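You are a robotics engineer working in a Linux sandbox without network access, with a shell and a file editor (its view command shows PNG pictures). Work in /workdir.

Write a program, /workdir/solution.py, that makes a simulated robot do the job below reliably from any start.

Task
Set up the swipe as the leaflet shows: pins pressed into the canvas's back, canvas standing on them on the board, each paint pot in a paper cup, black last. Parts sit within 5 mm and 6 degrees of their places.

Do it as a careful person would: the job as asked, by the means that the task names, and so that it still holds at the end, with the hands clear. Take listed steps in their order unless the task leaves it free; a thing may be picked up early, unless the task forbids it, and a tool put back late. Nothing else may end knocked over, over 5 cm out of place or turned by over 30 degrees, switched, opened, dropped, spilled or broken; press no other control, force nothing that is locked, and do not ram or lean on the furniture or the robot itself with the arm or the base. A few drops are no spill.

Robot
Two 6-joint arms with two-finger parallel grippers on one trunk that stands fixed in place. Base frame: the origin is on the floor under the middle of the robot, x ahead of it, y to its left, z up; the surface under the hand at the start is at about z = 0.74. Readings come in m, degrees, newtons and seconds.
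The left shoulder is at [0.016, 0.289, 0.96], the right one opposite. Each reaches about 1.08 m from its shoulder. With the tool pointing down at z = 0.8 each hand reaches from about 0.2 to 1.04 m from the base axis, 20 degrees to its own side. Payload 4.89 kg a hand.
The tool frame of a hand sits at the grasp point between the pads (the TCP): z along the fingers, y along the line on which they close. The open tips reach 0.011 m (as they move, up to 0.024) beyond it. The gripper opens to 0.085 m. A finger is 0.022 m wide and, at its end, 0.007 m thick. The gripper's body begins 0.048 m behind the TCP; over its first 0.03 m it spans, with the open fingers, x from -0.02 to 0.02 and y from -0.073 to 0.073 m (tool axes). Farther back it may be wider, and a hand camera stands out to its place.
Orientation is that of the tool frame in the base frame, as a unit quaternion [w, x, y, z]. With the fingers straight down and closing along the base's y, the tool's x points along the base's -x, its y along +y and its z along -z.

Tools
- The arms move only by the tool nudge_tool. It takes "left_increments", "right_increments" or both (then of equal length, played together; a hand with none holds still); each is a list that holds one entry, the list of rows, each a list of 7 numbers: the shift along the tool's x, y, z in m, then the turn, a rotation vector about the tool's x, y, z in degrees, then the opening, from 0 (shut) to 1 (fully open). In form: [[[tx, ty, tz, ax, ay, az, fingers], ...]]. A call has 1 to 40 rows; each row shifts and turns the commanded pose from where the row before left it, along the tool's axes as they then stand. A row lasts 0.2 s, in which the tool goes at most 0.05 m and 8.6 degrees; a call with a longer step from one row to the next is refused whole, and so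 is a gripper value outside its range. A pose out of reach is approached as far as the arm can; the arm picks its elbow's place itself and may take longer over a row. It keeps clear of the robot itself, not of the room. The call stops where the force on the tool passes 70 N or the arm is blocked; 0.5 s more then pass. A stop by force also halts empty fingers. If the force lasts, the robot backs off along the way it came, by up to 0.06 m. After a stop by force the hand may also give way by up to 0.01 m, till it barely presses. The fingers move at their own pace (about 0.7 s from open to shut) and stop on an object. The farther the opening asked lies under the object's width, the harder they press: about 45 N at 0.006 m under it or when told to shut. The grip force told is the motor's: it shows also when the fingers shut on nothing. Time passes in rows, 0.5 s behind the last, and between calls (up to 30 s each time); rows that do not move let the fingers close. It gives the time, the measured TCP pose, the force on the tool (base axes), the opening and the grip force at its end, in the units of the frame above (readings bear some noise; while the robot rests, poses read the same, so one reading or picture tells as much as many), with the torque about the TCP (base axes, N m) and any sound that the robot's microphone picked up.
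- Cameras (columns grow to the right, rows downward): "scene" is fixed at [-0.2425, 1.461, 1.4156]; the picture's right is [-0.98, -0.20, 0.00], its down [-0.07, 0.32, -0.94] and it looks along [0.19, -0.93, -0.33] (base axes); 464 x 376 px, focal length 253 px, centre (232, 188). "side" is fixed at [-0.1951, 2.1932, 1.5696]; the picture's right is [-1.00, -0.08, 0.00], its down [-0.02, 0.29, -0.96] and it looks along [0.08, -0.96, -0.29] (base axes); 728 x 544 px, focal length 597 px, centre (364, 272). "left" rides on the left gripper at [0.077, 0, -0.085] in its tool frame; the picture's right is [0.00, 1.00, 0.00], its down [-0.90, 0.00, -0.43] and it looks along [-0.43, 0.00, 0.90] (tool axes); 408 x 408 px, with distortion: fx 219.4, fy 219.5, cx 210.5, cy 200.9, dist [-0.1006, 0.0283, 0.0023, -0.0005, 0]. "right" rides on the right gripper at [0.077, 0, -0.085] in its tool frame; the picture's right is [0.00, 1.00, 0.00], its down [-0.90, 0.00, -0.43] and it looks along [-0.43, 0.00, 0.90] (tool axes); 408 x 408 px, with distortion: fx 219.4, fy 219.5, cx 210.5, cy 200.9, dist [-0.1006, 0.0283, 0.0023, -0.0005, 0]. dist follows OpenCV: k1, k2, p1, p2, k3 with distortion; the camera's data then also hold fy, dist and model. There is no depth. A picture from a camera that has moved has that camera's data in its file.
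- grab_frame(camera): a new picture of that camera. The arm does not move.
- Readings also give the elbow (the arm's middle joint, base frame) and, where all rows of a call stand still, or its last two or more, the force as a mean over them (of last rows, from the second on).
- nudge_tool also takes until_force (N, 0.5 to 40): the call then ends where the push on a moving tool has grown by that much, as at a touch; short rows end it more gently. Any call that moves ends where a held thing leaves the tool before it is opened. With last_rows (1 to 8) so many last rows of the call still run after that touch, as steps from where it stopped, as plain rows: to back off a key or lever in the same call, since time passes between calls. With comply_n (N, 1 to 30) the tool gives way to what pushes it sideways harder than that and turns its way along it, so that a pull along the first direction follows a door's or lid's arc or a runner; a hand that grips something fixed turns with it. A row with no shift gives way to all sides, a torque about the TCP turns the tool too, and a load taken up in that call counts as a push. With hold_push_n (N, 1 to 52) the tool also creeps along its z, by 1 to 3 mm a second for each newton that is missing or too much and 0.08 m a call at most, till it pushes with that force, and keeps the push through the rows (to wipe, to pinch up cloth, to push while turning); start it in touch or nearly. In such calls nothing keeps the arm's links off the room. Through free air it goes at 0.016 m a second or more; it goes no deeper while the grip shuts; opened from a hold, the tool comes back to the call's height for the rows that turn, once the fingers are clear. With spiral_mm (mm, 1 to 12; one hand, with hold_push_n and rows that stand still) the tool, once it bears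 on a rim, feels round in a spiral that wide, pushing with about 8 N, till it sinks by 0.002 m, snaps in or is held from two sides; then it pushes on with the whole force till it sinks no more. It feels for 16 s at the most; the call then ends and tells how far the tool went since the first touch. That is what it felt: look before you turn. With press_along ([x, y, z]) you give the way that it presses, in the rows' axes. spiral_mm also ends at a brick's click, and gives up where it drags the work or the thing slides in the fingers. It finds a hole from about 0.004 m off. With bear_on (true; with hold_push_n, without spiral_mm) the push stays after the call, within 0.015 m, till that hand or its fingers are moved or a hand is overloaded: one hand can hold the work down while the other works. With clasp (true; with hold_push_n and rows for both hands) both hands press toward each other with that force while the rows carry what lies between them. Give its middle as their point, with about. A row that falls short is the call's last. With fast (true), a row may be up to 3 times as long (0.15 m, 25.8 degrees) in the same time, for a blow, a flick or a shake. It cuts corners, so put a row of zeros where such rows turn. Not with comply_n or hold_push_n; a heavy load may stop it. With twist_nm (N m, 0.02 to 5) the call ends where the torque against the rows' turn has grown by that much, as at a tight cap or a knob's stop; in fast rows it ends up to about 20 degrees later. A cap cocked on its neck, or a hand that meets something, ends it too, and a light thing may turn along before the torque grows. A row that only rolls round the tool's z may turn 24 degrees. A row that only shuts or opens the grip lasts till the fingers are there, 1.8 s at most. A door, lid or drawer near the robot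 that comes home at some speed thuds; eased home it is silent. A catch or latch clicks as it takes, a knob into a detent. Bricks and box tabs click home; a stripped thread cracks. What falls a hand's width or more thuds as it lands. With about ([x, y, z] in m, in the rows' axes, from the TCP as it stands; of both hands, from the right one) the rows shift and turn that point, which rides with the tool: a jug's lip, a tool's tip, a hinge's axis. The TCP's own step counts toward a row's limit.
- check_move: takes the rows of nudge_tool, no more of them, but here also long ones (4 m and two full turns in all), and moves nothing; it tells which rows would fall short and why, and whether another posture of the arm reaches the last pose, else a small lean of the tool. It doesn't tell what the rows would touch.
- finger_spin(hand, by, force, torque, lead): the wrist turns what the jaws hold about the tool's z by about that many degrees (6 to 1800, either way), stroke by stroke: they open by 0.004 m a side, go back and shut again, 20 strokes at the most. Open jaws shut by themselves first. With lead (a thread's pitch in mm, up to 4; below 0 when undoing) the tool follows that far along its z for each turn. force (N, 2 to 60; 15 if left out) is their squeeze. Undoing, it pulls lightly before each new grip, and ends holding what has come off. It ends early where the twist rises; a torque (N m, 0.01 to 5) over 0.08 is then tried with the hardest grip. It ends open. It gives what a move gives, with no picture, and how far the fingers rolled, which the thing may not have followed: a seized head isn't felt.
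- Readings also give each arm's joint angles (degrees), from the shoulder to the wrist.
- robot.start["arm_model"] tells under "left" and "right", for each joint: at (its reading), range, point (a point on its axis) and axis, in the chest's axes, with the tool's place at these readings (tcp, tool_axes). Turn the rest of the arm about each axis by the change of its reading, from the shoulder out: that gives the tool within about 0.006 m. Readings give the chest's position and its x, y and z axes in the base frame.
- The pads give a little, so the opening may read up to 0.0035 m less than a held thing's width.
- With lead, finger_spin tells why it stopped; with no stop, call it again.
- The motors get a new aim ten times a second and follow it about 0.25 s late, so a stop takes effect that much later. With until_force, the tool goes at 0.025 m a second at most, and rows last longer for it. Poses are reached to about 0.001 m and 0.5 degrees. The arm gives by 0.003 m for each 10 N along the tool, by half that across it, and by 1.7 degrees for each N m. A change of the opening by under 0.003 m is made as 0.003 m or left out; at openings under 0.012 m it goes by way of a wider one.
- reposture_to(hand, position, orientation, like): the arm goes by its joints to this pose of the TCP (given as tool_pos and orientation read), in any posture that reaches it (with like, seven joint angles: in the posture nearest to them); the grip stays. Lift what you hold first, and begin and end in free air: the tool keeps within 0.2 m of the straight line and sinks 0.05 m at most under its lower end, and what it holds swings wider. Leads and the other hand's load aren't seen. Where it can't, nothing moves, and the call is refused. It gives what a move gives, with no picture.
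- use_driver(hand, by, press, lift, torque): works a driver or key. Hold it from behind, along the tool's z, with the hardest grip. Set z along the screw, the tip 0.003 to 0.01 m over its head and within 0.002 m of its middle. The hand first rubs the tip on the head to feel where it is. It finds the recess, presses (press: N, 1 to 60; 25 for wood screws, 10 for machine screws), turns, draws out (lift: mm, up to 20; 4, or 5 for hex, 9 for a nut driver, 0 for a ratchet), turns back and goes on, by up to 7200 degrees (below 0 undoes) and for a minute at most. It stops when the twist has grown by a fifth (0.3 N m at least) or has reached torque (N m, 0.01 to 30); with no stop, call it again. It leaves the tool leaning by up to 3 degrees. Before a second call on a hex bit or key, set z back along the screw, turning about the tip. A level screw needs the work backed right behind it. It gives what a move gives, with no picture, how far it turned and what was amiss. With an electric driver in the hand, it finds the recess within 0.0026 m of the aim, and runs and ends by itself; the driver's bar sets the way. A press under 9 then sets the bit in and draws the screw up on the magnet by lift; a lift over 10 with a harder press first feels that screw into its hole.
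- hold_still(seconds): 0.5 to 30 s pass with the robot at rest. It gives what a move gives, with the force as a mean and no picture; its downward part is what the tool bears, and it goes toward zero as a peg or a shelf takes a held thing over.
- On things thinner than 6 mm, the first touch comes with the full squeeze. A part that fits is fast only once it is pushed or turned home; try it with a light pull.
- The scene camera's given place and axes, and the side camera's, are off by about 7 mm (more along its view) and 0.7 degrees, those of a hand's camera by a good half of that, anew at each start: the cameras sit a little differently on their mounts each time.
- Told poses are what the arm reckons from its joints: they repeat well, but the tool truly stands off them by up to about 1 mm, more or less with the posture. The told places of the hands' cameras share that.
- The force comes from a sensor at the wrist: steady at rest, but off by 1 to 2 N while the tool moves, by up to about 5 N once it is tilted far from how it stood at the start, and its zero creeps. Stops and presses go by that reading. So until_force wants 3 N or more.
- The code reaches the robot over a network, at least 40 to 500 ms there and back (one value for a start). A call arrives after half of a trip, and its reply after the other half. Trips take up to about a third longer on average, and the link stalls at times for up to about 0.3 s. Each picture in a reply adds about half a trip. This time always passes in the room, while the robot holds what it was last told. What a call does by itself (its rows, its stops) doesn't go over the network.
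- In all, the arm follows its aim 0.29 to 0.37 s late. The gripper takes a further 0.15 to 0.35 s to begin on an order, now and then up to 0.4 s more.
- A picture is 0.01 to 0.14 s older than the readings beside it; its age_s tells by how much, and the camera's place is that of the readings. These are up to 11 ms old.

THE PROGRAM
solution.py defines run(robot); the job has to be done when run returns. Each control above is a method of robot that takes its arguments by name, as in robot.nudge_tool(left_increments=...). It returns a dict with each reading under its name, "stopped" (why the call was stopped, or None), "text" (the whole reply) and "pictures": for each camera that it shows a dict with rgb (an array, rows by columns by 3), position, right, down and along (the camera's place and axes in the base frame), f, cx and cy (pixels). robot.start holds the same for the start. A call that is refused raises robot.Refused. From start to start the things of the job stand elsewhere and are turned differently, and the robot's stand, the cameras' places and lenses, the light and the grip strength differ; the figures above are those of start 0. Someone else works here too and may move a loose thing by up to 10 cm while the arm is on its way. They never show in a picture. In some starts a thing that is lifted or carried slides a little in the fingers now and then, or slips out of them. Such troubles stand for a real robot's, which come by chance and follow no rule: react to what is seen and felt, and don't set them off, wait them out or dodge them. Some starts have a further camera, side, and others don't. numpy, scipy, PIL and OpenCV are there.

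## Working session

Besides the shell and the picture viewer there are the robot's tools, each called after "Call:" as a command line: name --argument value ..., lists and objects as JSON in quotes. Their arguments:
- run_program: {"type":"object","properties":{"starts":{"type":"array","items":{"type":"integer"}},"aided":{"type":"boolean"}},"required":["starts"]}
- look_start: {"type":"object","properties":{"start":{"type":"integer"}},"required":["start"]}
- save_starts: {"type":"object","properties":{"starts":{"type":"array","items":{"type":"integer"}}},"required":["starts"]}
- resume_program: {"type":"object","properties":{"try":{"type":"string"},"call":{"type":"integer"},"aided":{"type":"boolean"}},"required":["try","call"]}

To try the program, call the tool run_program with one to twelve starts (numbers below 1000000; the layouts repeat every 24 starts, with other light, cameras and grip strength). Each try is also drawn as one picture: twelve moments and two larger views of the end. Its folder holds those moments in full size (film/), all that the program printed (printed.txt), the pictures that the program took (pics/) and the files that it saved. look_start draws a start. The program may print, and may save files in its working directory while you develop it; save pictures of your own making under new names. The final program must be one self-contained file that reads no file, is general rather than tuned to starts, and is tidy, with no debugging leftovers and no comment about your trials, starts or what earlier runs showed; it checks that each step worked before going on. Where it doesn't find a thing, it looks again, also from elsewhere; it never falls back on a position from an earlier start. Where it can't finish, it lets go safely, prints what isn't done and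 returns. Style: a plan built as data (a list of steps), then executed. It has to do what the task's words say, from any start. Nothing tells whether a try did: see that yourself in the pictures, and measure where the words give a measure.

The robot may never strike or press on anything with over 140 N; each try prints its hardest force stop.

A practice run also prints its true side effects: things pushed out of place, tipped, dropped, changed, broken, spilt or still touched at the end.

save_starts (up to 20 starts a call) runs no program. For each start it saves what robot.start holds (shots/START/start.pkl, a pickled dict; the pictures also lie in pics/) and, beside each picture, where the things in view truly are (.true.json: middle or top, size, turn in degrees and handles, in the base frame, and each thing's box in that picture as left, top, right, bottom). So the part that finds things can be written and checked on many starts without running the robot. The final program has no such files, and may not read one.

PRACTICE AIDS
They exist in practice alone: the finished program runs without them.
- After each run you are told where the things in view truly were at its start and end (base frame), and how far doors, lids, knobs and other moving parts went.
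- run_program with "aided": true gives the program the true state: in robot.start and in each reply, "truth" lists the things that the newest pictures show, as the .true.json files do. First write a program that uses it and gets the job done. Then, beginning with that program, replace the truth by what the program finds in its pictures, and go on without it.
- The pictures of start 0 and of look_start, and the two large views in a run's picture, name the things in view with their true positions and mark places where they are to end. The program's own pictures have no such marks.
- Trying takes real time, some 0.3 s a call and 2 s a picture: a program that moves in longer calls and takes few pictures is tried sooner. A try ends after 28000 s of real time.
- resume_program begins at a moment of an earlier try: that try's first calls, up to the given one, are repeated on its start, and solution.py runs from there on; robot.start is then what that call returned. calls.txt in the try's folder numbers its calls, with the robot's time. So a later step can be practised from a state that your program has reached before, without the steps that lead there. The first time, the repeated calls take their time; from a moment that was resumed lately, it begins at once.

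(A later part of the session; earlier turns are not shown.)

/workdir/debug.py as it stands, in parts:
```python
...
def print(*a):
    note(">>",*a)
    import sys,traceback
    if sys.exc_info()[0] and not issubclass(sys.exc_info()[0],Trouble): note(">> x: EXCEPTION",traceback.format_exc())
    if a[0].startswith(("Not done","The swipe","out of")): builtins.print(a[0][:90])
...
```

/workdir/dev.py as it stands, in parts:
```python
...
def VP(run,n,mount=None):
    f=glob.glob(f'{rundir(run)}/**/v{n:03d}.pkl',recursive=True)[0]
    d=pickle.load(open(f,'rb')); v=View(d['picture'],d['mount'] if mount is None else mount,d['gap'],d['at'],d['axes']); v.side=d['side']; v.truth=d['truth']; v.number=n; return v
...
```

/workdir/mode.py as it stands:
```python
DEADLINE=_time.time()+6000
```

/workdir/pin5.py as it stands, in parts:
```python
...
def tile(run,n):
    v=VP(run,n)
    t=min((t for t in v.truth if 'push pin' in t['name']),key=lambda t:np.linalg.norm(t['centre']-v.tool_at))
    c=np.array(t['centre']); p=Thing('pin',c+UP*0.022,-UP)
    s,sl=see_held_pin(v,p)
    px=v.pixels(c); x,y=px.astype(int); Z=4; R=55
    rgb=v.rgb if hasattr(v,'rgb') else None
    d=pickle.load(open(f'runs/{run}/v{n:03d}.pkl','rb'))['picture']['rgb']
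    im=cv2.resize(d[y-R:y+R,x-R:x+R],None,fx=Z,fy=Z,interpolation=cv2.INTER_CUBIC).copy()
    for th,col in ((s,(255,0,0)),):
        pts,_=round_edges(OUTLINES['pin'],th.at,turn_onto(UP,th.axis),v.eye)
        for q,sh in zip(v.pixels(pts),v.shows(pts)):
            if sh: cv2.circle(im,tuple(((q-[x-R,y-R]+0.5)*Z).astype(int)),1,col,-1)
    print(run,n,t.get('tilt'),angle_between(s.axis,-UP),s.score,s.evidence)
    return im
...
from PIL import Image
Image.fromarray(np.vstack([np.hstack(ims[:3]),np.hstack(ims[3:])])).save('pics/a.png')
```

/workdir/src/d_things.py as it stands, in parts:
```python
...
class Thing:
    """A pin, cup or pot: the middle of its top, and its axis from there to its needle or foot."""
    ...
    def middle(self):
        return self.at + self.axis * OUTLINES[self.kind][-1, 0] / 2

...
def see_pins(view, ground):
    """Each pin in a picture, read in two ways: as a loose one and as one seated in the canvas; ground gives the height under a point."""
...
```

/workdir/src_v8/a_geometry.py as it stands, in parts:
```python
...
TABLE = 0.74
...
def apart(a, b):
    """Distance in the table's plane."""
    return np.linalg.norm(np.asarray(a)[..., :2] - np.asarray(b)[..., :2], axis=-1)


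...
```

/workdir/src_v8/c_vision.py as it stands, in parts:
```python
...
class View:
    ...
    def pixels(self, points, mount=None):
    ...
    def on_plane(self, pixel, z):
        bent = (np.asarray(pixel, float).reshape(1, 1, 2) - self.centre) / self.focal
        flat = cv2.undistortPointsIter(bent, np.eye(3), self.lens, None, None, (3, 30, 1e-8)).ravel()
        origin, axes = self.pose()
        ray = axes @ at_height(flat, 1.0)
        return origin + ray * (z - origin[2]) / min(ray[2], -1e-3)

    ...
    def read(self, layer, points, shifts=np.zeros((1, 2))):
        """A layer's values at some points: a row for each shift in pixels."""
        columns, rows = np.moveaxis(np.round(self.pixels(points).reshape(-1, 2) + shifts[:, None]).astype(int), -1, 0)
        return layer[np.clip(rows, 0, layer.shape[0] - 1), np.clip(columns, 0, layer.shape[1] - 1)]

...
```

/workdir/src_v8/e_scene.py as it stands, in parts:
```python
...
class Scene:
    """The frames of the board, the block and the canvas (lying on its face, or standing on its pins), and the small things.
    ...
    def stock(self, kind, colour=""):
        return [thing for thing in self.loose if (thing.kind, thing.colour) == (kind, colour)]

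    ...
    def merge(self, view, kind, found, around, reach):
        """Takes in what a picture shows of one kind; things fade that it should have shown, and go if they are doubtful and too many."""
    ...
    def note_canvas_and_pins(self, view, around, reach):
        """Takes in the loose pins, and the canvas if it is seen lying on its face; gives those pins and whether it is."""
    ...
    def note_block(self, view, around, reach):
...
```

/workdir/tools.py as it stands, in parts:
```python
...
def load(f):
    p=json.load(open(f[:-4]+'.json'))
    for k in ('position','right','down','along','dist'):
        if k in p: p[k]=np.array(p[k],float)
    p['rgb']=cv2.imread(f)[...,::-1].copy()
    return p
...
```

```bash
cd /workdir && sed -n 270,312p runs/047_start99/log.txt | cut -c1-190; sed -n 432,450p runs/047_start99/log.txt | cut -c1-190; sed -n 1,133p src/e_scene.py
```

```text
  look v069 left
  . #196 504.5 l [ 0.8704 -0.019   1.0498] e[-0.8  0.7 -0.3] F[ 0.2 -0.2  0.9] g0.0853 0.1 
  look v070 left
  . #198 509.4 l [0.7582 0.2802 1.0669] e[ 0.  -0.1  0.5] F[0.3 0.1 0.5] g0.0853 0.0 
  look v071 left
  . #200 514.3 l [ 0.7388 -0.0067  1.0678] e[-0.4  0.4 -0. ] F[0.1 0.1 0.7] g0.0853 0.1 
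  look v072 left
  . #202 520.3 l [0.8236 0.5263 1.0646] e[ 0.2 -0.1  0.3] F[-0.2 -0.5  0.9] g0.0853 0.1 
  look v073 left
  . #204 528.3 l [0.8234 0.135  1.064 ] e[ 0.   0.9 -0.3] F[0.4 0.  0.6] g0.0853 0.1 
  look v074 left
  . #206 536.0 l [0.8314 0.2305 1.0646] e[-0.4  0.2  0.3] F[-0.2 -0.4  0.9] g0.0853 0.1 
  look v075 left
  . #208 541.8 l [0.667  0.1404 0.8845] e[-0.3  0.9  0.6] F[ 0.2 -0.5  1.1] g0.0853 0.0 
  look v076 left
   plan pin  [0.6552 0.145  0.7502] [-0.9526 -0.2916  0.0872] 0.77
      ('left', 0.038, 5.7, 50) None
  . #210 546.8 l [0.6617 0.1481 0.8051] e[-0.4  1.  -0.2] F[ 0.3 -0.5  0.4] g0.0384 0.0 
  look v077 left
   hover pin [-0.091   0.1736  0.    ] 0.9629573913501209 0.98 0.84
  . #212 548.3 l [0.6622 0.147  0.8062] e[-0.3  0.7  0.7] F[ 0.1 -0.5 -0.1] g0.0384 0.1 
  . #213 551.3 l [0.6622 0.1467 0.7649] e[-0.3  0.4  0.3] F[-0.1 -0.5  0.1] g0.0384 0.0 
  . #214 553.5 l [0.6622 0.1467 0.765 ] e[-0.3  0.4  0.4] F[-0.1 -0.3  0.2] g0.0195 26.1 
  . #215 560.0 l [0.6587 0.2038 0.8239] e[-0.4  0.8  0. ] F[ 0.5 -1.5  1.5] g0.0195 26.2 
  look v078 left
   TRUTH pin prior-true [0.3 1.3 1.1] tilt 0 0 seen-true [0.3 1.3 1.1] 0
   tight False [ 0.0936 -0.29    0.0518] 1 0.96 0.88 0.0195 26.2
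   hole [0.6728 0.2087 0.762 ] [0.6735 0.2086 0.793 ]
  . #217 561.6 l [0.6575 0.2031 0.8148] e[-0.3  0.6 -0.2] F[ 0.7 -2.   2. ] g0.0195 25.4 
  . #218 567.5 l [0.6593 0.2037 0.7906] e[  1.5   1.2 -24.4] F[-0.3 -1.9  3.9] g0.0195 26.0 stopped in row 3 (left hand): it sank and bears ag the left tool went since the first touch: [0.00
   pressed True [  1.8631   0.4654 -21.3757] 567.5 stopped in row 3 (left hand): it sank and bears again, or is held from two sides; the commanded pose is now the measured one
  . #219 568.8 l [0.6593 0.2035 0.7898] e[ 0.  -0.2 -0.8] F[ 1.  -2.2  2. ] g0.0304 0.0 
  . #220 570.8 l [0.6591 0.2034 0.8299] e[-0.2 -0.3 -0.7] F[ 1.  -2.3  1.5] g0.0304 0.1 
  . #221 576.7 l [0.8207 0.2165 0.9692] e[ 1.   1.  -0.9] F[0.  0.  0.6] g0.0853 0.0 
  look v079 left
   holes [ 0.814   0.2364 -3.9783] ['pin', 'empty', 'pin', 'pin'] [(array([0.8683, 0.4172]), 0.72)]
== STEP pin 4 pressed into the canvas #222 real 677 cpu 61
  . #223 582.2 l [0.7515 0.1308 1.0662] e[ 2.   0.5 -1. ] F[ 0.  -0.6  1. ] g0.0853 0.0 
  look v080 left
  . #225 586.4 l [0.7705 0.3609 1.0659] e[ 1.   0.6 -1.3] F[ 0.  -0.5  0.9] g0.0853 0.1 
  look v081 left
  . #227 590.3 l [0.8722 0.2814 1.0482] e[ 1.   1.1 -1.9] F[-0.1 -0.6  1.2] g0.0853 0.0 
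  look v082 left
  look v136 left
  . #337 877.4 l [0.9032 0.4089 0.8815] e[-1.4  3.9 -2.4] F[-0.1 -0.1  1.3] g0.0853 0.1 
  look v137 left
   plan pin  [0.8682 0.4175 0.7502] [ 0.6117 -0.7863  0.0872] 0.8
      None (7.2, 'left', (70, 80, 90, 100, 110), 0, array([0.6538, 0.4477, 0.7502]), array([-0.8805, -0.4659,  0.0872]))
  . #339 882.6 l [0.8801 0.4044 0.8032] e[-1.6  4.2 -2.4] F[ 0.3 -0.1  0.8] g0.0552 0.1 
  look v138 left
   hover pin [ 0.1394 -0.7479  0.    ] 0.2403583423347214 0.74 0.6
  . #341 884.2 l [0.8819 0.4001 0.8056] e[-1.4  4.9 -2.3] F[ 0.1 -0.2  0.7] g0.0552 0.1 
  . #342 887.1 l [0.8819 0.3998 0.7659] e[-1.4  4.6 -2. ] F[-0.1  0.   0.8] g0.0549 0.1 
  . #343 888.5 l [0.8819 0.3997 0.7659] e[-1.4  4.5 -2. ] F[ 0.2 -0.3  0.8] g0.044 26.0 
  . #344 894.9 l [0.6329 0.4412 0.7904] e[-1.8  4.  -0.5] F[ 0.1 -0.1  1.1] g0.044 26.1 
  look v139 left
   TRUTH pin prior-true [1.5 0.3 0.4] tilt 95 94 seen-true [1.5 0.3 0.4] 95
   tight False [-0.4394  0.0786 -0.5965] 1 1.0 0.87 0.044 26.1
  . #346 896.5 l [0.6342 0.4376 0.7853] e[-2.1  4.1 -0.7] F[0.1 0.  1. ] g0.044 25.7 
  . #347 899.0 l [0.6347 0.4376 0.7656] e[-1.6  4.1  7.5] F[ 0.  -0.3  1.6] g0.044 26.0 stopped in row 9 (left hand): the force on the too
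  . #348 900.3 l [0.6347 0.4376 0.7656] e[0. 0. 0.] F[ 0.1 -0.3  1. ] g0.0549 0.1 
  . #349 902.3 l [0.6346 0.4378 0.8057] e[-0.1  0.2  0.1] F[ 0.  -0.2  0.5] g0.0549 0.1 

# ---------------------------------------------------------------- what is known of the table

def clearance(points, prisms):
    """Distances of points from the nearest prism; a prism is x, y, yaw, two half sizes, a rounding and its top."""
    x, y = points[..., 0, None] - prisms[:, 0], points[..., 1, None] - prisms[:, 1]
    cos, sin = heading(prisms[:, 2]).T[:2]
    along, across = np.abs(x * cos + y * sin) - prisms[:, 3], np.abs(y * cos - x * sin) - prisms[:, 4]
    beside = np.hypot(np.maximum(along, 0), np.maximum(across, 0)) + np.minimum(np.maximum(along, across), 0) - prisms[:, 5]
    above = points[..., 2, None] - prisms[:, 6]
    return np.where(np.minimum(beside, above) > 0, np.hypot(beside, above), np.maximum(beside, above)).min(-1, initial=1.0)


def slab(frame, centre, half, top):
    return [*placed(frame, centre), frame[2], *half, 0.0, top]


class Scene:
    """The frames of the board, the block and the canvas (lying on its face, or standing on its pins), and the small things.

    A hole or a well is "empty", holds a "pin", a "cup" or a "pot" in a cup, or is "unknown" till it has been seen."""

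    def __init__(self):
        self.board = self.block = self.lying = self.standing = None
        self.holes, self.wells = ["unknown"] * len(HOLES), ["unknown"] * len(WELLS)
        self.loose, self.misses = [], []

    def without(self, thing):
        other = copy.copy(self)
        other.loose = [loose for loose in self.loose if loose is not thing]
        return other

    def note_miss(self, thing):
        """Notes that a thing could not be had, so that others are tried before it."""
        self.misses.append(Grasp(None, None, thing.middle, np.zeros((3, 3)), 0))

    def home(self, kind, k):
        """A pin, cup or pot as it is to sit in its place number k."""
        frame, pattern = (self.lying, HOLES) if kind == "pin" else (self.board, WELLS)
        return Thing(kind, at_height(placed(frame, pattern[k]), SEATED[kind]), -UP, LEAFLET_ORDER[k] if kind == "pot" else "")

    def prisms(self):
        rows, things = [], list(self.loose)
        if self.board is not None:
            rows += [slab(self.board, [0, 0.045], [0.175, 0.1035], BOARD_TOP), slab(self.board, WELLS[2], [0.175, 0.035], RACK_TOP)]
            things += [self.home("cup" if state == "cup" else "pot", k) for k, state in enumerate(self.wells) if state != "empty"]
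        if self.block is not None:
            rows.append(slab(self.block, [0, 0], BLOCK_BOX[:2], BLOCK_TOP))
        if self.standing is not None:
            rows.append(slab(self.standing, [0, 0], CANVAS_HALF, CANVAS_FACE))
        if self.lying is not None:
            for way in np.vstack([np.eye(2), -np.eye(2)]):
                bar = np.where(way, CANVAS_BAR / 2, CANVAS_HALF)
                rows.append(slab(self.lying, way * (CANVAS_HALF - bar), bar, CANVAS_BACK))
            things += [self.home("pin", k) for k, state in enumerate(self.holes) if state != "empty"]
        for thing in things:
            length, radius = OUTLINES[thing.kind].max(0)
            top = max(thing.at[2], thing.at[2] + length * thing.axis[2]) + radius * np.hypot(*thing.axis[:2])
            rows.append([*thing.middle[:2], bearing(thing.axis), np.hypot(*thing.axis[:2]) * length / 2, 0, radius, top])
        return np.array(rows).reshape(-1, 7)

    def ground(self, point):
        """The height of the table, or of the flat thing on it, at a point."""
        return max([TABLE] + [prism[6] for prism in self.prisms() if not prism[5] and clearance(at_height(point, TABLE), prism[None]) < 0])

    def stock(self, kind, colour=""):
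        return [thing for thing in self.loose if (thing.kind, thing.colour) == (kind, colour)]

    def neighbours(self, thing, reach):
        """The other loose things within a reach of a thing, the nearest first."""
        near = [other for other in self.loose if other is not thing and apart(other.middle, thing.middle) < reach]
        return sorted(near, key=lambda other: apart(other.middle, thing.middle))

    def wanted(self, kind, colour=""):
        """How many loose things of a kind and colour there can still be."""
        if kind == "pin":
            return len(HOLES) - self.holes.count("pin")
        return sum(state in ("empty", "unknown") if kind == "cup" else state != "pot" and colour == own
                   for state, own in zip(self.wells, LEAFLET_ORDER))

    def missing(self, kind):
        """Whether a loose thing of a kind is yet to be found."""
        return any(len(self.stock(kind, colour)) < self.wanted(kind, colour) for colour in (LEAFLET_ORDER if kind == "pot" else [""]))

    def in_sight(self, view, thing):
        """How surely a picture ought to show a thing, from 0 to 1."""
        if view.grain(thing.at) > 0.0022 or not view.shows(thing.rings()).all():
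            return 0.0
        ray = thing.at + unit(view.eye - thing.at) * np.linspace(0.01, 0.15, 15)[:, None]
        return 1.0 if clearance(ray, self.prisms()).min() > 0.005 else 0.35

    def merge(self, view, kind, found, around, reach):
        """Takes in what a picture shows of one kind; things fade that it should have shown, and go if they are doubtful and too many."""
        unseen = [thing for thing in self.loose if thing.kind == kind
                  and all(apart(thing.middle, new.middle) > 1.4 * OUTLINES[kind][0, 1] for new in found)]
        self.loose = [thing for thing in self.loose if thing.kind != kind] + found
        for thing in unseen:
            thing.score -= 0.4 * self.in_sight(view, thing) * (apart(thing.at, around) < reach)
        self.loose += [thing for thing in unseen if thing.score > 0]
        for colour in {thing.colour for thing in self.loose if thing.kind == kind}:
            for thing in sorted(self.stock(kind, colour), key=lambda thing: -thing.score)[self.wanted(kind, colour):]:
                if thing.score < (0.7 if thing.lying and kind != "pin" else 0.45):
                    self.loose.remove(thing)

    def note_canvas_and_pins(self, view, around, reach):
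        """Takes in the loose pins, and the canvas if it is seen lying on its face; gives those pins and whether it is."""
        readings = see_pins(view, self.ground)
        frame = see_canvas(view, [seated for _, seated in readings if seated.score > 0.65], around, reach) if reach else None
        if frame is not None:
            last = 0 if self.lying is None else self.lying[2]
            self.lying, self.standing = np.array([*frame[:2], last + wrap(frame[2] - last, 180)]), None
        for k, hole in enumerate([] if self.lying is None else at_height(placed(self.lying, HOLES), CANVAS_BACK)):
            there = [reading for reading in readings if reading[1].score > 0.6 and apart(reading[1].at, hole) < 0.004]
            readings = [reading for reading in readings if reading not in there]
            if frame is not None and (there or see_hole(view, hole, 0.003) is not None):
                self.holes[k] = "pin" if there else "empty"
        pins = [pin for pin, _ in readings if pin.score > 0.62 and within_reach(pin.at, 1.12)]
        self.merge(view, "pin", pins, around, np.inf)
        return pins, frame is not None

    def note_block(self, view, around, reach):
        if self.block is not None:
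            if not view.shows(at_height(placed(self.block, CORNERS * BLOCK_BOX[:2]), BLOCK_TOP)).all():
                return
            frame, share = fit_slab(view, BLOCK_BOX, self.block, BLOCK_TOP, 0.004)
            if share > 0.55:
                self.block = frame
                return
        prisms = self.prisms()
        frame = see_slab(view, "warm", BLOCK_BOX, BLOCK_TOP, around, reach, prisms[np.isin(prisms[:, 6], (BOARD_TOP, CANVAS_BACK))])
        if frame is not None:
            self.block = frame
```

```bash
cd /workdir && cat > t99.py <<'EOF'
from dev import *
from PIL import Image
run='047_start99'; ims=[]
for n in (80,81,82,88,89,90,91,92,93,135,136,137):
    v=VP(run,n); d=pickle.load(open(f'runs/{run}/v{n:03d}.pkl','rb'))['picture']['rgb']
    c=np.array([0.8685,0.417,0.75]); x,y=v.pixels(c).astype(int); R=45
    pad=cv2.copyMakeBorder(d,300,300,300,300,cv2.BORDER_CONSTANT)
    x,y=np.clip([x,y],-200,600)
    im=cv2.resize(pad[y+300-R:y+300+R,x+300-R:x+300+R],(330,330),interpolation=cv2.INTER_CUBIC)
    cv2.putText(im,str(n),(5,20),0,0.6,(255,0,0),2); ims.append(im)
    ts=[t for t in v.truth or [] if 'push pin' in t['name'] and np.linalg.norm(np.array(t['centre'])-c)<0.05]
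    print(n,[(t['centre'],t.get('tilt'),t.get('turn')) for t in ts])
Image.fromarray(np.vstack([np.hstack(ims[i:i+4]) for i in (0,4,8)])).save('pics/a.png')
EOF
python t99.py
```

```text
80 [([0.882, 0.4, 0.752], 95, None)]
81 [([0.882, 0.4, 0.752], 95, None)]
82 [([0.882, 0.4, 0.752], 95, None)]
88 [([0.882, 0.4, 0.752], 95, None)]
89 [([0.882, 0.4, 0.752], 95, None)]
90 [([0.882, 0.4, 0.752], 95, None)]
91 [([0.882, 0.4, 0.752], 95, None)]
92 [([0.882, 0.4, 0.752], 95, None)]
93 [([0.882, 0.4, 0.752], 95, None)]
135 [([0.882, 0.4, 0.752], 95, None)]
136 [([0.882, 0.4, 0.752], 95, None)]
137 [([0.882, 0.4, 0.752], 95, None)]
```

View /workdir/pics/a.png

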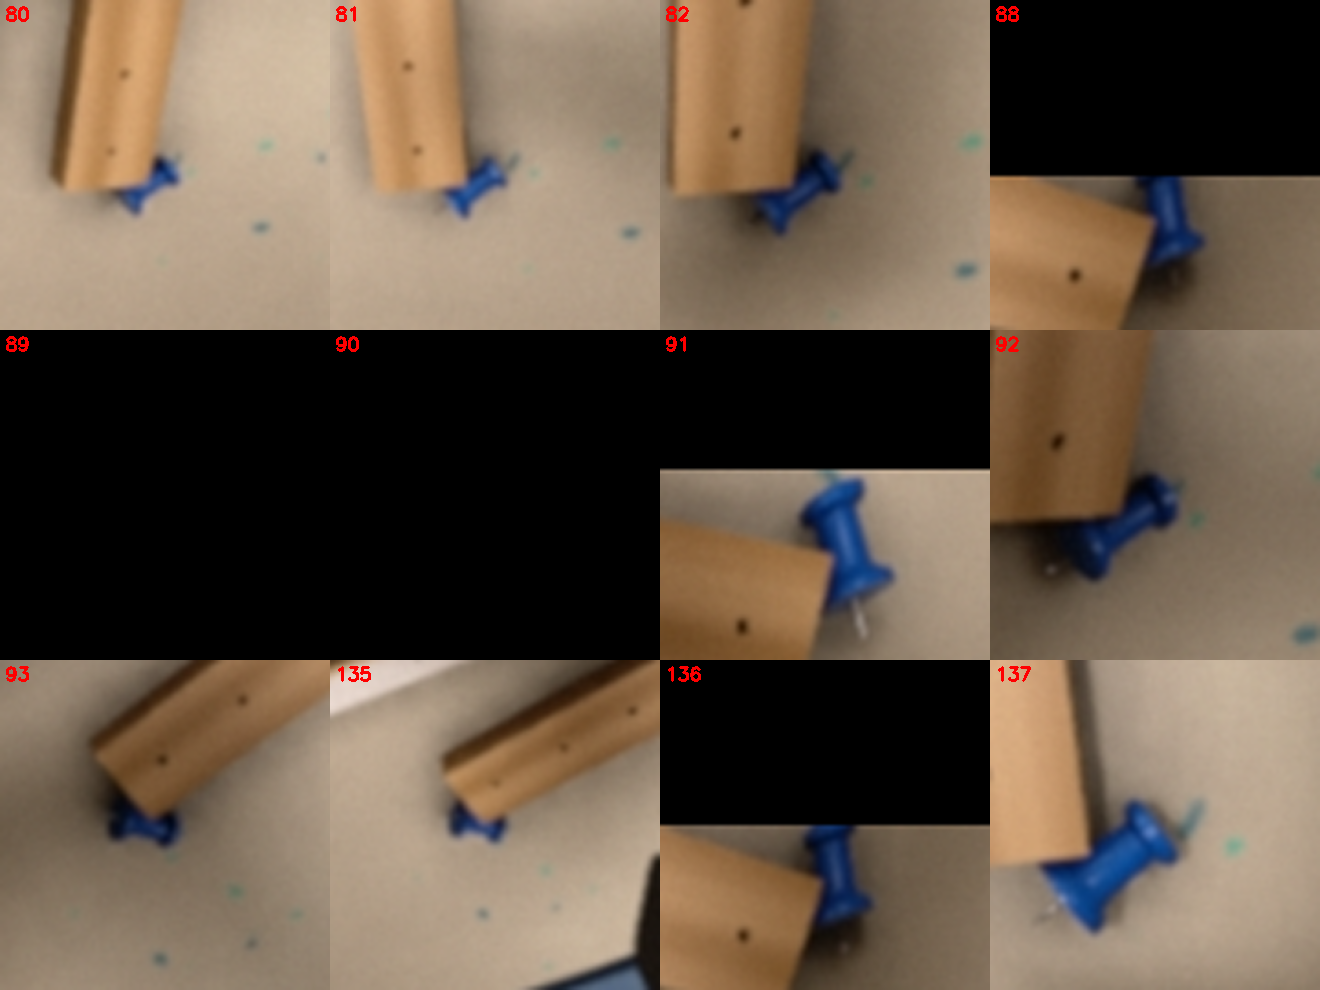

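```bash
cd /workdir && cat > t99b.py <<'EOF'
from dev import *
run='047_start99'
def scene_at(f):
    st=pickle.load(open(f,'rb')); sc=Scene(); vars(sc).update(st['scene']); sc.loose=[Thing(**t) for t in st['scene']['loose']]; return sc
sc=scene_at(f'runs/{run}/s222.pkl')
for n in list(range(80,103)):
    v=VP(run,n); around=v.on_plane(np.array([210,200.]),TABLE)
    rs=see_pins(v,sc.ground)
    sc.note_canvas_and_pins(v,around,0.36 if n not in (89,90) else 0); sc.note_block(v,around,0.36)
    print(n,[(np.round(p.middle[:2],3).tolist(),round(p.score,2),round(s.score,2)) for p,s in rs if p.score>0.4],'->',[(np.round(t.middle,3).tolist(),round(t.score,2)) for t in sc.loose])
EOF
python t99b.py; sed -n 310,329p runs/047_start99/log.txt | cut -c1-100
```

```text
80 [([0.673, 0.211], np.float64(0.85), np.float64(0.84)), ([0.97, 0.194], np.float64(0.79), np.float64(0.72)), ([0.975, 0.273], np.float64(0.82), np.float64(0.77))] -> [([0.878, 0.405, 0.752], np.float64(0.72))]
81 [([0.669, 0.21], np.float64(0.5), np.float64(0.59)), ([0.877, 0.405], np.float64(0.6), np.float64(0.4)), ([0.968, 0.177], np.float64(0.8), np.float64(0.76)), ([0.974, 0.256], np.float64(0.79), np.float64(0.74))] -> [([0.878, 0.405, 0.752], np.float64(0.32))]
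82 [([0.878, 0.405], np.float64(0.65), np.float64(0.36)), ([0.962, 0.183], np.float64(0.77), np.float64(0.78)), ([0.968, 0.262], np.float64(0.76), np.float64(0.76))] -> [([0.878, 0.405, 0.752], np.float64(0.65))]
83 [([0.964, 0.207], np.float64(0.87), np.float64(0.82)), ([0.969, 0.285], np.float64(0.83), np.float64(0.82))] -> [([0.878, 0.405, 0.752], np.float64(0.65))]
84 [([0.878, 0.405], np.float64(0.55), np.float64(0.27)), ([0.965, 0.184], np.float64(0.8), np.float64(0.78)), ([0.971, 0.262], np.float64(0.82), np.float64(0.73))] -> [([0.878, 0.405, 0.752], np.float64(0.25))]
85 [([0.671, 0.219], np.float64(0.67), np.float64(0.82))] -> [([0.878, 0.405, 0.752], np.float64(0.25))]
86 [([0.878, 0.406], np.float64(0.6), np.float64(0.58)), ([0.665, 0.178], np.float64(0.65), np.float64(0.68)), ([0.968, 0.237], np.float64(0.66), np.float64(0.62)), ([0.96, 0.161], np.float64(0.61), np.float64(0.63))] -> [([0.665, 0.178, 0.752], np.float64(0.65)), ([0.968, 0.237, 0.752], np.float64(0.66))]
87 [([0.665, 0.219], np.float64(0.66), np.float64(0.79)), ([0.96, 0.198], np.float64(0.76), np.float64(0.7)), ([0.966, 0.277], np.float64(0.8), np.float64(0.74))] -> [([0.968, 0.237, 0.752], np.float64(0.52))]
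88 [([0.878, 0.404], np.float64(0.59), np.float64(0.38)), ([0.667, 0.204], np.float64(0.7), np.float64(0.8)), ([0.951, 0.263], np.float64(0.71), np.float64(0.81)), ([0.955, 0.183], np.float64(0.69), np.float64(0.73))] -> [([0.968, 0.237, 0.752], np.float64(0.12))]
89 [([0.959, 0.182], np.float64(0.68), np.float64(0.89)), ([0.951, 0.263], np.float64(0.67), np.float64(0.92))] -> []
90 [([0.958, 0.18], np.float64(0.71), np.float64(0.87)), ([0.951, 0.263], np.float64(0.69), np.float64(0.92))] -> []
91 [([0.878, 0.405], np.float64(0.73), np.float64(0.43)), ([0.662, 0.202], np.float64(0.71), np.float64(0.84)), ([0.968, 0.261], np.float64(0.77), np.float64(0.84)), ([0.963, 0.181], np.float64(0.83), np.float64(0.81))] -> [([0.878, 0.405, 0.752], np.float64(0.73))]
92 [([0.878, 0.405], np.float64(0.7), np.float64(0.34)), ([0.954, 0.186], np.float64(0.72), np.float64(0.86)), ([0.96, 0.265], np.float64(0.72), np.float64(0.86))] -> [([0.878, 0.405, 0.752], np.float64(0.7))]
93 [([0.952, 0.19], np.float64(0.81), np.float64(0.84)), ([0.959, 0.267], np.float64(0.73), np.float64(0.79)), ([0.878, 0.406], np.float64(0.62), np.float64(0.32))] -> [([0.878, 0.406, 0.752], np.float64(0.62))]
94 [([0.673, 0.21], np.float64(0.85), np.float64(0.83)), ([0.97, 0.194], np.float64(0.8), np.float64(0.73)), ([0.976, 0.273], np.float64(0.82), np.float64(0.78))] -> [([0.878, 0.406, 0.752], np.float64(0.62))]
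95 [([0.668, 0.209], np.float64(0.47), np.float64(0.58)), ([0.877, 0.405], np.float64(0.61), np.float64(0.42)), ([0.968, 0.177], np.float64(0.8), np.float64(0.75)), ([0.974, 0.256], np.float64(0.79), np.float64(0.76))] -> [([0.878, 0.406, 0.752], np.float64(0.22))]
96 [([0.878, 0.405], np.float64(0.66), np.float64(0.4)), ([0.962, 0.183], np.float64(0.78), np.float64(0.8)), ([0.968, 0.263], np.float64(0.74), np.float64(0.84))] -> [([0.878, 0.405, 0.752], np.float64(0.66))]
97 [([0.964, 0.207], np.float64(0.87), np.float64(0.82)), ([0.969, 0.285], np.float64(0.85), np.float64(0.81))] -> [([0.878, 0.405, 0.752], np.float64(0.66))]
98 [([0.878, 0.405], np.float64(0.57), np.float64(0.29)), ([0.965, 0.184], np.float64(0.8), np.float64(0.76)), ([0.971, 0.262], np.float64(0.76), np.float64(0.69))] -> [([0.878, 0.405, 0.752], np.float64(0.26))]
99 [([0.671, 0.219], np.float64(0.65), np.float64(0.81))] -> [([0.878, 0.405, 0.752], np.float64(0.26))]
100 [([0.878, 0.406], np.float64(0.58), np.float64(0.63)), ([0.665, 0.178], np.float64(0.66), np.float64(0.69)), ([0.968, 0.237], np.float64(0.68), np.float64(0.63)), ([0.962, 0.161], np.float64(0.61), np.float64(0.58))] -> []
101 [([0.668, 0.216], np.float64(0.67), np.float64(0.8)), ([0.96, 0.198], np.float64(0.75), np.float64(0.72)), ([0.966, 0.277], np.float64(0.82), np.float64(0.66))] -> []
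102 [([0.667, 0.204], np.float64(0.67), np.float64(0.8)), ([0.961, 0.261], np.float64(0.75), np.float64(0.81)), ([0.96, 0.181], np.float64(0.75), np.float64(0.82))] -> []
  look v081 left
  . #227 590.3 l [0.8722 0.2814 1.0482] e[ 1.   1.1 -1.9] F[-0.1 -0.6  1.2] g0.0853 0.0 
  look v082 left
  . #229 594.9 l [ 0.8724 -0.0186  1.049 ] e[ 1.2  1.1 -1.1] F[ 0.2 -0.5  1.1] g0.0853 0.1 
  look v083 left
  . #231 599.9 l [0.7596 0.2817 1.0651] e[ 1.4  1.4 -1.3] F[ 0.4 -0.2  0.6] g0.0853 0.0 
  look v084 left
  . #233 604.7 l [ 0.7405 -0.0051  1.0669] e[ 1.3  2.  -0.9] F[-0.4 -0.1  1.2] g0.0853 0.0 
  look v085 left
  . #235 610.9 l [0.8252 0.5274 1.0623] e[ 1.8  1.  -2. ] F[-0.3 -0.6  1. ] g0.0853 0.1 
  look v086 left
  . #237 619.2 l [0.8252 0.1356 1.0629] e[ 1.8  1.5 -1.4] F[0.3 0.  1.2] g0.0853 0.1 
  look v087 left
  . #239 626.9 l [0.833  0.2316 1.0628] e[ 1.2  1.3 -1.5] F[ 0.2 -0.7  0.8] g0.0853 0.0 
  look v088 left
  . #241 632.3 l [0.9755 0.2422 0.8839] e[ 0.4  1.1 -2.3] F[-0.2 -0.8  1.5] g0.0853 0.0 
  look v089 left
  . #243 635.0 l [0.9766 0.2482 0.8841] e[ 0.9  1.3 -1.7] F[ 0.  -0.8  1. ] g0.0853 0.1 
  look v090 left
>> pin 4 pressed into the canvas: the pin is no longer where it was
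```

```bash
cd /workdir && python - <<'EOF'
p='src/e_scene.py'; s=open(p).read()
s=s.replace('''        self.merge(view, "pin", pins, around, np.inf)
''','''        half_hidden = [old for old in self.stock("pin")
                       if any(0.5 < pin.score <= 0.62 and apart(pin.middle, old.middle) < 0.008 for pin, _ in readings)]
        self.merge(view, "pin", pins + half_hidden, around, np.inf)
''')
open(p,'w').write(s)
EOF
sh build.sh mode.py; python t99b.py | sed 's/.*->//; s/np.float64//g' | head -24; sed -n 425,710p src/g_steps.py; cat src/h_plan.py
```

```text
 [([0.878, 0.405, 0.752], (0.72))]
 [([0.878, 0.405, 0.752], (0.72))]
 [([0.878, 0.405, 0.752], (0.65))]
 [([0.878, 0.405, 0.752], (0.65))]
 [([0.878, 0.405, 0.752], (0.65))]
 [([0.878, 0.405, 0.752], (0.65))]
 [([0.665, 0.178, 0.752], (0.65)), ([0.968, 0.237, 0.752], (0.66)), ([0.878, 0.405, 0.752], (0.65))]
 [([0.968, 0.237, 0.752], (0.52)), ([0.878, 0.405, 0.752], (0.65))]
 [([0.878, 0.405, 0.752], (0.65))]
 [([0.878, 0.405, 0.752], (0.65))]
 [([0.878, 0.405, 0.752], (0.65))]
 [([0.878, 0.405, 0.752], (0.73))]
 [([0.878, 0.405, 0.752], (0.7))]
 [([0.878, 0.406, 0.752], (0.62))]
 [([0.878, 0.406, 0.752], (0.62))]
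 [([0.878, 0.406, 0.752], (0.62))]
 [([0.878, 0.405, 0.752], (0.66))]
 [([0.878, 0.405, 0.752], (0.66))]
 [([0.878, 0.405, 0.752], (0.66))]
 [([0.878, 0.405, 0.752], (0.66))]
 [([0.878, 0.405, 0.752], (0.66))]
 [([0.878, 0.405, 0.752], (0.66))]
 [([0.878, 0.405, 0.752], (0.66))]
    def hold_canvas(self, hand, at, axes):
        """Notes where the canvas is in a hand; its z points out of its back."""
        tool_at, tool_axes = hand.measured()
        self.canvas_grip[hand] = (at - tool_at) @ tool_axes, tool_axes.T @ axes
        corners = np.vstack([lattice(*[[-1, 1]] * 3) * CANVAS_BOX, at_height(HOLES, CANVAS_BOX[2] + PIN_BODY)])
        hand.load = self.canvas_grip[hand][0] + corners @ self.canvas_grip[hand][1].T

    def release_canvas(self, hand, gap):
        hand.fingers(gap)
        del self.canvas_grip[hand]
        hand.load = np.zeros((0, 3))

    def canvas_pose(self, hand):
        if hand.gap < hand.opening + 0.004:
            self.release_canvas(hand, 0.05)
            raise Trouble("the canvas has slipped out")
        (at, axes), (offset, turn) = hand.measured(), self.canvas_grip[hand]
        return at + axes @ offset, axes @ turn

    def tool_for_canvas(self, hand, at, axes):
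        offset, turn = self.canvas_grip[hand]
        return at - axes @ turn.T @ offset, axes @ turn.T

    def grip_canvas(self, hand, width, at, axes):
        hand.fingers(width - 0.012)
        if abs(hand.gap - width + 0.002) > 0.003:
            hand.fingers(width + 0.025)
            raise Trouble("the fingers missed the canvas")
        self.hold_canvas(hand, at, axes)

    def lift_canvas(self):
        """The left hand takes the canvas by a long bar and holds it out with that bar on the far side."""
        hand, scene = self.use(self.left), self.scene
        frame, style, options = scene.lying, Style(0, 0.005, CANVAS_BAR + 0.015, 0, CANVAS_BAR), []
        middle = at_height(frame, TABLE + CANVAS_BOX[2])
        for bar, half, lean in itertools.product((-1, 1), (0, 180), (-20, -10, 0, 10, 20)):
            axes, turn = facing(frame[2] + half, lean), rot("z", -90 * bar - frame[2])
            at = grip_place(Thing("bar", at_height(placed(frame, [0, bar * (CANVAS_HALF[1] - CANVAS_BAR / 2)]), CANVAS_BACK - 0.006), UP), style, axes)
            out = HANDOVER + turn @ (at - middle), turn @ axes
            cost = pose_costs(scene.prisms(), hand, at[None], axes[None], style.opening, 0.1)[0]
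            cost += pose_costs(scene.prisms(), hand, out[0][None], out[1][None], style.opening, HOVER)[0] + abs(lean) / 20
            options.append((cost, at, axes, out))
        cost, at, axes, out = min(options, key=lambda option: option[0])
        if not np.isfinite(cost):
            raise Trouble("there is no way to take the canvas")
        hand.opening = style.opening
        self.move_over(hand, at + UP * 0.06, axes)
        seen, share = fit_slab(hand.look(), CANVAS_BOX, frame, CANVAS_BACK, 0.003)
        note("   canvas hover", seen - frame, share, cost)
        if share < 0.45 or apart(seen, frame) > 0.004:
            raise Trouble("the canvas is no longer where it was")
        hand.arrive(at + UP * 0.025, axes, 0.001)
        if not hand.sink_to(at[2]):
            raise Trouble("the fingers met something on their way to the canvas")
        self.grip_canvas(hand, CANVAS_BAR, middle, rot("z", frame[2]))
        scene.lying = None
        hand.shift(UP * 0.02, 0.01)
        hand.travel(*out, HANDOVER[2] - CANVAS_BOX[2] - 0.005, upright=True)

    def edge_grip(self, at, axes, roll):
        """The right hand's pose on the near long edge of the canvas."""
        ahead = axes[:, 1] * np.sign(axes[0, 1])
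        normal = axes[:, 2] * np.sign(axes[2, 2]) * roll
        return at + ahead * (CANVAS_BITE - CANVAS_HALF[1] - tip_reach(CANVAS_THICK)), np.column_stack([np.cross(normal, ahead), normal, ahead])

    def grip_edge(self, at, axes, roll):
        """The right hand, from just before the canvas's near edge, slides onto it and shuts."""
        hand, (grip, level) = self.right, self.edge_grip(at, axes, roll)
        ahead = heading(bearing(level[:, 2])) * 0.04
        hand.go(grip - ahead, level)
        hand.arrive(grip - ahead, level, 0.0015)
        if hand.feel(ahead, 5):
            hand.shift(-ahead)
            raise Trouble("the fingers met the canvas's edge")
        self.grip_canvas(hand, CANVAS_THICK, at, axes)

    def hand_canvas_over(self):
        left, right = self.left, self.right
        at, axes = self.canvas_pose(left)
        grip, level = self.edge_grip(at, axes, 1)
        right.opening = 0.055
        if apart(right.at, grip) > 0.15:
            right.travel(grip + [-0.09, -0.22, 0.1], level, OVERHEAD)
        right.go(grip + [-0.09, 0, 0.05], level)
        seen = fit_box(right.look(), CANVAS_BOX, at, axes, leeway([0.004, 0.002, 0.004], [1, 6, 1], axes), 0.012)
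        note("   handover", (seen[0] - at) * 1000, turn_of(seen[1] @ axes.T), seen[2])
        self.grip_edge(*(seen[:2] if seen[2] > 0.5 else (at, axes)), 1)
        self.release_canvas(left, CANVAS_BAR + 0.015)
        left.shift(UP * 0.07, 0.02)
        left.travel(RESTS["left"], facing(0), left.at[2] - 0.03)

    def retake_canvas(self):
        """The right hand takes the canvas that stands on its pins."""
        hand, (at, axes) = self.use(self.right), self.canvas_on_toes(self.scene.standing, rot("x", 180))
        grip, level = self.edge_grip(at, axes, -1)
        hand.opening = 0.05
        self.move_over(hand, grip - heading(bearing(level[:, 2])) * 0.05, level)
        self.grip_edge(at, axes, -1)
        self.scene.standing = None
        hand.shift(UP * 0.015, 0.01)

    def turn_canvas_over(self):
        rolls = [(TURNOVER, facing(0, 90) @ rot("z", roll)) for roll in (90, 45, 0, -45, -90)]
        self.right.follow([rolls[0], None, *rolls[1:]])

    def canvas_on_toes(self, frame, like):
        """The canvas's pose in a frame on the board, face up and tipped forward onto its far pins, the way round that is like some axes."""
        toe = np.array([0, HOLES[-1, 1] + OUTLINES["pin"][0, 1], -CANVAS_BOX[2] - PIN_BODY])
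        tipped = rot("z", frame[2]) @ rot("x", -CANVAS_TILT)
        at = at_height(placed(frame, toe[:2]), SPOT_FLOOR) - tipped @ toe
        return at, max((tipped @ rot(axis, 180) for axis in "xy"), key=lambda flipped: np.trace(flipped.T @ like))

    def tool_over_spots(self):
        return self.tool_for_canvas(self.right, *self.canvas_on_toes(self.scene.board, self.canvas_pose(self.right)[1]))

    def watch_board(self, yaw=0.0):
        if not self.canvas_grip:
            self.use(self.left)
        return self.overlook(self.left, placed(self.scene.board, [0, 0.02]), 0.38, yaw, 4)

    def set_canvas_down(self):
        hand, scene = self.right, self.scene
        at, axes = self.tool_over_spots()
        hand.follow([(at_height(at, max(hand.at[2], at[2] + 0.015)), axes), None, (at + UP * 0.015, axes)], 0.03)
        for _ in range(4):
            view = self.watch_board()
            if not scene.confirm_board(view):
                hand.shift(UP * 0.04)
                self.find_board(self.left)
                view = self.watch_board()
            at, axes = self.canvas_pose(hand)
            seen = fit_box(view, CANVAS_BOX, at, axes, leeway([0.006, 0.006, 0.0007], [0.5, 0.5, 4], axes), 0.015)
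            note("   canvas in hand", (seen[0] - at) * 1000, turn_of(seen[1] @ axes.T), seen[2])
            if seen[2] < 0.5:
                raise Trouble("the canvas is not seen in the fingers")
            self.hold_canvas(hand, *seen[:2])
            at, axes = self.tool_over_spots()
            moved = apart(hand.measured()[0], at) + 0.15 * np.radians(np.linalg.norm(turn_of(axes @ hand.measured()[1].T)))
            hand.arrive(at + UP * 0.012, axes)
            if moved < 0.006:
                break
        hand.feel(-UP * 0.018, 4, 0.002)
        note("   canvas down", (hand.measured()[0] - at) * 1000)
        self.release_canvas(hand, 0.05)
        scene.standing = scene.board.copy()
        hand.shift(-heading(bearing(axes[:, 2])) * 0.05, 0.01)
        hand.shift(UP * 0.1)

    def look_at_canvas(self):
        """Sees where the canvas is, unless a hand holds it."""
        scene = self.scene
        self.canvas_placed = False
        if self.canvas_grip or scene.standing is None:
            return self.look_at_holes()
        for yaw in (0, -50):
            view = self.watch_board(yaw)
            if not scene.confirm_board(view):
                self.find_board(self.left)
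            frame, share = fit_slab(view, CANVAS_BOX, scene.standing, CANVAS_FACE, 0.01)
            note("   standing", frame, scene.board, share)
            if share < 0.55:
                frame = see_slab(view, "pale", CANVAS_BOX, CANVAS_FACE, scene.standing, 0.15)
            if frame is not None:
                scene.standing = np.array([*frame[:2], scene.board[2] + wrap(frame[2] - scene.board[2], 180)])
                self.canvas_placed = apart(placed(scene.standing, HOLES), placed(scene.board, HOLES)).max() < 0.004
                return
        scene.standing = None
        raise Trouble("the canvas is not seen on the board")

    def stand_canvas(self):
        scene = self.scene
        if not self.canvas_grip and scene.standing is not None:
            self.retake_canvas()
        if not self.canvas_grip:
            self.search(self.left, self.take_in_left, lambda: scene.lying is not None)
            if scene.lying is None:
                raise Trouble("the canvas is not found")
            self.lift_canvas()
        if self.left in self.canvas_grip:
            self.hand_canvas_over()
        if self.canvas_pose(self.right)[1][2, 2] > 0:
            self.turn_canvas_over()
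        self.set_canvas_down()

    # ------------------------------------------------------------ cups and pots

    def look_at_well(self, k):
        """Looks at the rack till it is plain what a well holds."""
        scene = self.scene
        for yaw, lean in ((0, 0), next(self.angles), next(self.angles)):
            well = scene.home("cup", k).at
            hand = self.hand_near(well)
            view = self.overlook(hand, well, 0.3, yaw, lean + 8)
            if k in scene.note_rack(view):
                scene.note_cups_and_pots(view, well, 0.2)
                return
            if not scene.confirm_board(view):
                self.find_board(hand)
            elif any(not cup.upright and apart(cup.middle, well) < 0.045 for cup in scene.note_cups_and_pots(view, well, 0.1, ["cup"])):
                scene.wells[k] = "empty" if scene.wells[k] == "unknown" else scene.wells[k]
                return
        raise Trouble("it can't be seen what the well holds")

    def fill_well(self, kind, k):
        """Puts a cup into a well, or the pot that the leaflet shows into the cup there."""
        scene, before = self.scene, "empty" if kind == "cup" else "cup"
        if scene.wells[k] == before:
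            self.search(self.right, self.take_in_right, lambda: not scene.missing("cup") and not scene.missing("pot"))
        if scene.wells[k] != before:
            return
        self.reviewed = False
        self.fetch(scene.home(kind, k))
        hand, (at, axes) = self.holder, self.placing(scene.home(kind, k))
        view = self.carry(at + UP * RISES[kind], axes)
        if not scene.confirm_board(view) and angle_between(view.pose()[1][:, 2], -UP) < 50:
            self.find_board(hand)
            at, axes = self.placing(scene.home(kind, k))
            self.carry(at + UP * RISES[kind], axes)
        at, axes = self.placing(scene.home(kind, k))
        hand.arrive(at + UP * 0.065, axes, 0.001)
        hand.feel(-UP * (0.067 if kind == "cup" else 0.075), 4)
        note("   down", (hand.measured()[0] - at) * 1000)
        if kind == "pot" and 0.0015 < hand.measured()[0][2] - at[2] < 0.015:
            hand.feel(-UP * 0.015, 9)
            note("   down again", (hand.measured()[0] - at) * 1000)
        if hand.measured()[0][2] > at[2] + (0.005 if kind == "cup" else 0.015):
            raise Trouble(f"the {kind} doesn't go into its place")
        scene.wells[k] = "unknown"
        self.let_go()

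    # ------------------------------------------------------------ at the end, and after a trouble

    def review(self):
        """Looks the whole set-up over once more."""
        self.use(self.left)
        self.look_at_canvas()
        unseen = set(range(len(WELLS))) - set(self.scene.note_rack(self.overlook(self.left, self.scene.home("cup", 2).at, 0.36, 0, 8)))
        for k in unseen:
            self.look_at_well(k)
        self.reviewed = True

    def put_aside(self):
        """Leaves the held thing in a free place, as it rests best, or else as it is held."""
        hand, thing = self.holder, self.in_hand()
        spots = free_spots(self.scene, thing, thing.at)
        for spot in spots:
            options = leavings(self.scene, self.grasp_now(), thing, spot)
            if options:
                return self.lay_down(min(options, key=lambda option: option[0])[1])
        self.carry(spots[0] + UP * 0.1, hand.axes)
        hand.feel(-UP * 0.1, 4)
        self.lost.append(spots[0])
        return self.let_go()

    def recover(self):
        """Leaves the hands clear of the table, and empty but for the canvas."""
        self.wary = True
        for _ in range(3):
            try:
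                if self.held:
                    self.check_hold()
                    self.put_aside()
                for hand in self.hands:
                    if hand not in self.canvas_grip and hand.at[2] < OVERHEAD:
                        hand.shift(UP * HOVER, 0.015)
                return
            except Trouble as trouble:
                print(f"Getting clear: {trouble}")

    def give_up(self):
        """Sets the canvas down if a hand still holds it, and takes the hands away."""
        with suppress(Trouble):
            for hand in list(self.canvas_grip):
                hand.feel(UP * (TABLE - hand.at[2]), 5)
                self.release_canvas(hand, 0.05)
                hand.follow([(hand.at - 0.05 * hand.axes[:, 2] + UP * rise, hand.axes) for rise in (0, 0.1)], 0.015)
            self.clear_hands()

    def clear_hands(self):
        for hand in self.hands:
            self.rest(hand)

    def hands_clear(self):
        return all(np.linalg.norm(hand.at - RESTS[hand.side]) < 0.02 for hand in self.hands)


# ---------------------------------------------------------------- the plan

@dataclass
class Step:
    """What is to be so, the actions that do it and then look at the result, and the test whether it is so."""
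    name: str
    actions: list
    done: object
    tries: int = 8


def make_plan(job):
    scene = job.scene
    plan = [Step(f"{hand.side} camera tuned on the board", [partial(job.tune_camera, hand)], partial(job.tuned.count, hand), 3)
            for hand in (job.right, job.left)]
    plan += [Step(f"pin {n} pressed into the canvas", [job.press_pin, job.look_at_holes], lambda n=n: scene.holes.count("pin") >= n)
             for n in range(1, len(HOLES) + 1)]
    plan += [Step("pins pushed home", [job.push_pin_home], lambda: all(job.fast))]
    plan += [Step("canvas standing on the board", [job.stand_canvas, job.look_at_canvas], lambda: job.canvas_placed)]
    plan += [Step(f"cup {k + 1} in the rack", [partial(job.fill_well, "cup", k), partial(job.look_at_well, k)],
                  lambda k=k: scene.wells[k] in ("cup", "pot")) for k in range(len(WELLS))]
    plan += [Step(f"{colour} pot in its cup", [partial(job.fill_well, "pot", k), partial(job.look_at_well, k)],
                  lambda k=k: scene.wells[k] == "pot") for k, colour in enumerate(LEAFLET_ORDER)]
    return plan + [Step("set-up looked over", [job.review], lambda: job.reviewed), Step("hands clear", [job.clear_hands], job.hands_clear)]


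def run(robot):
    job = Job(robot)
    plan, tries = make_plan(job), Counter()
    while step := next((step for step in plan if not step.done()), None):
        if tries[step.name] == step.tries:
            job.give_up()
            print("Not done:", "; ".join(step.name for step in plan if not step.done()))
            return
        tries[step.name] += 1
        checkpoint(job, step)
        for action in step.actions:
            try:
                action()
            except (Trouble, robot.Refused, ValueError, IndexError) as trouble:
                print(f"{step.name}: {trouble}")
                job.recover()
    print("The swipe is set up.")
```

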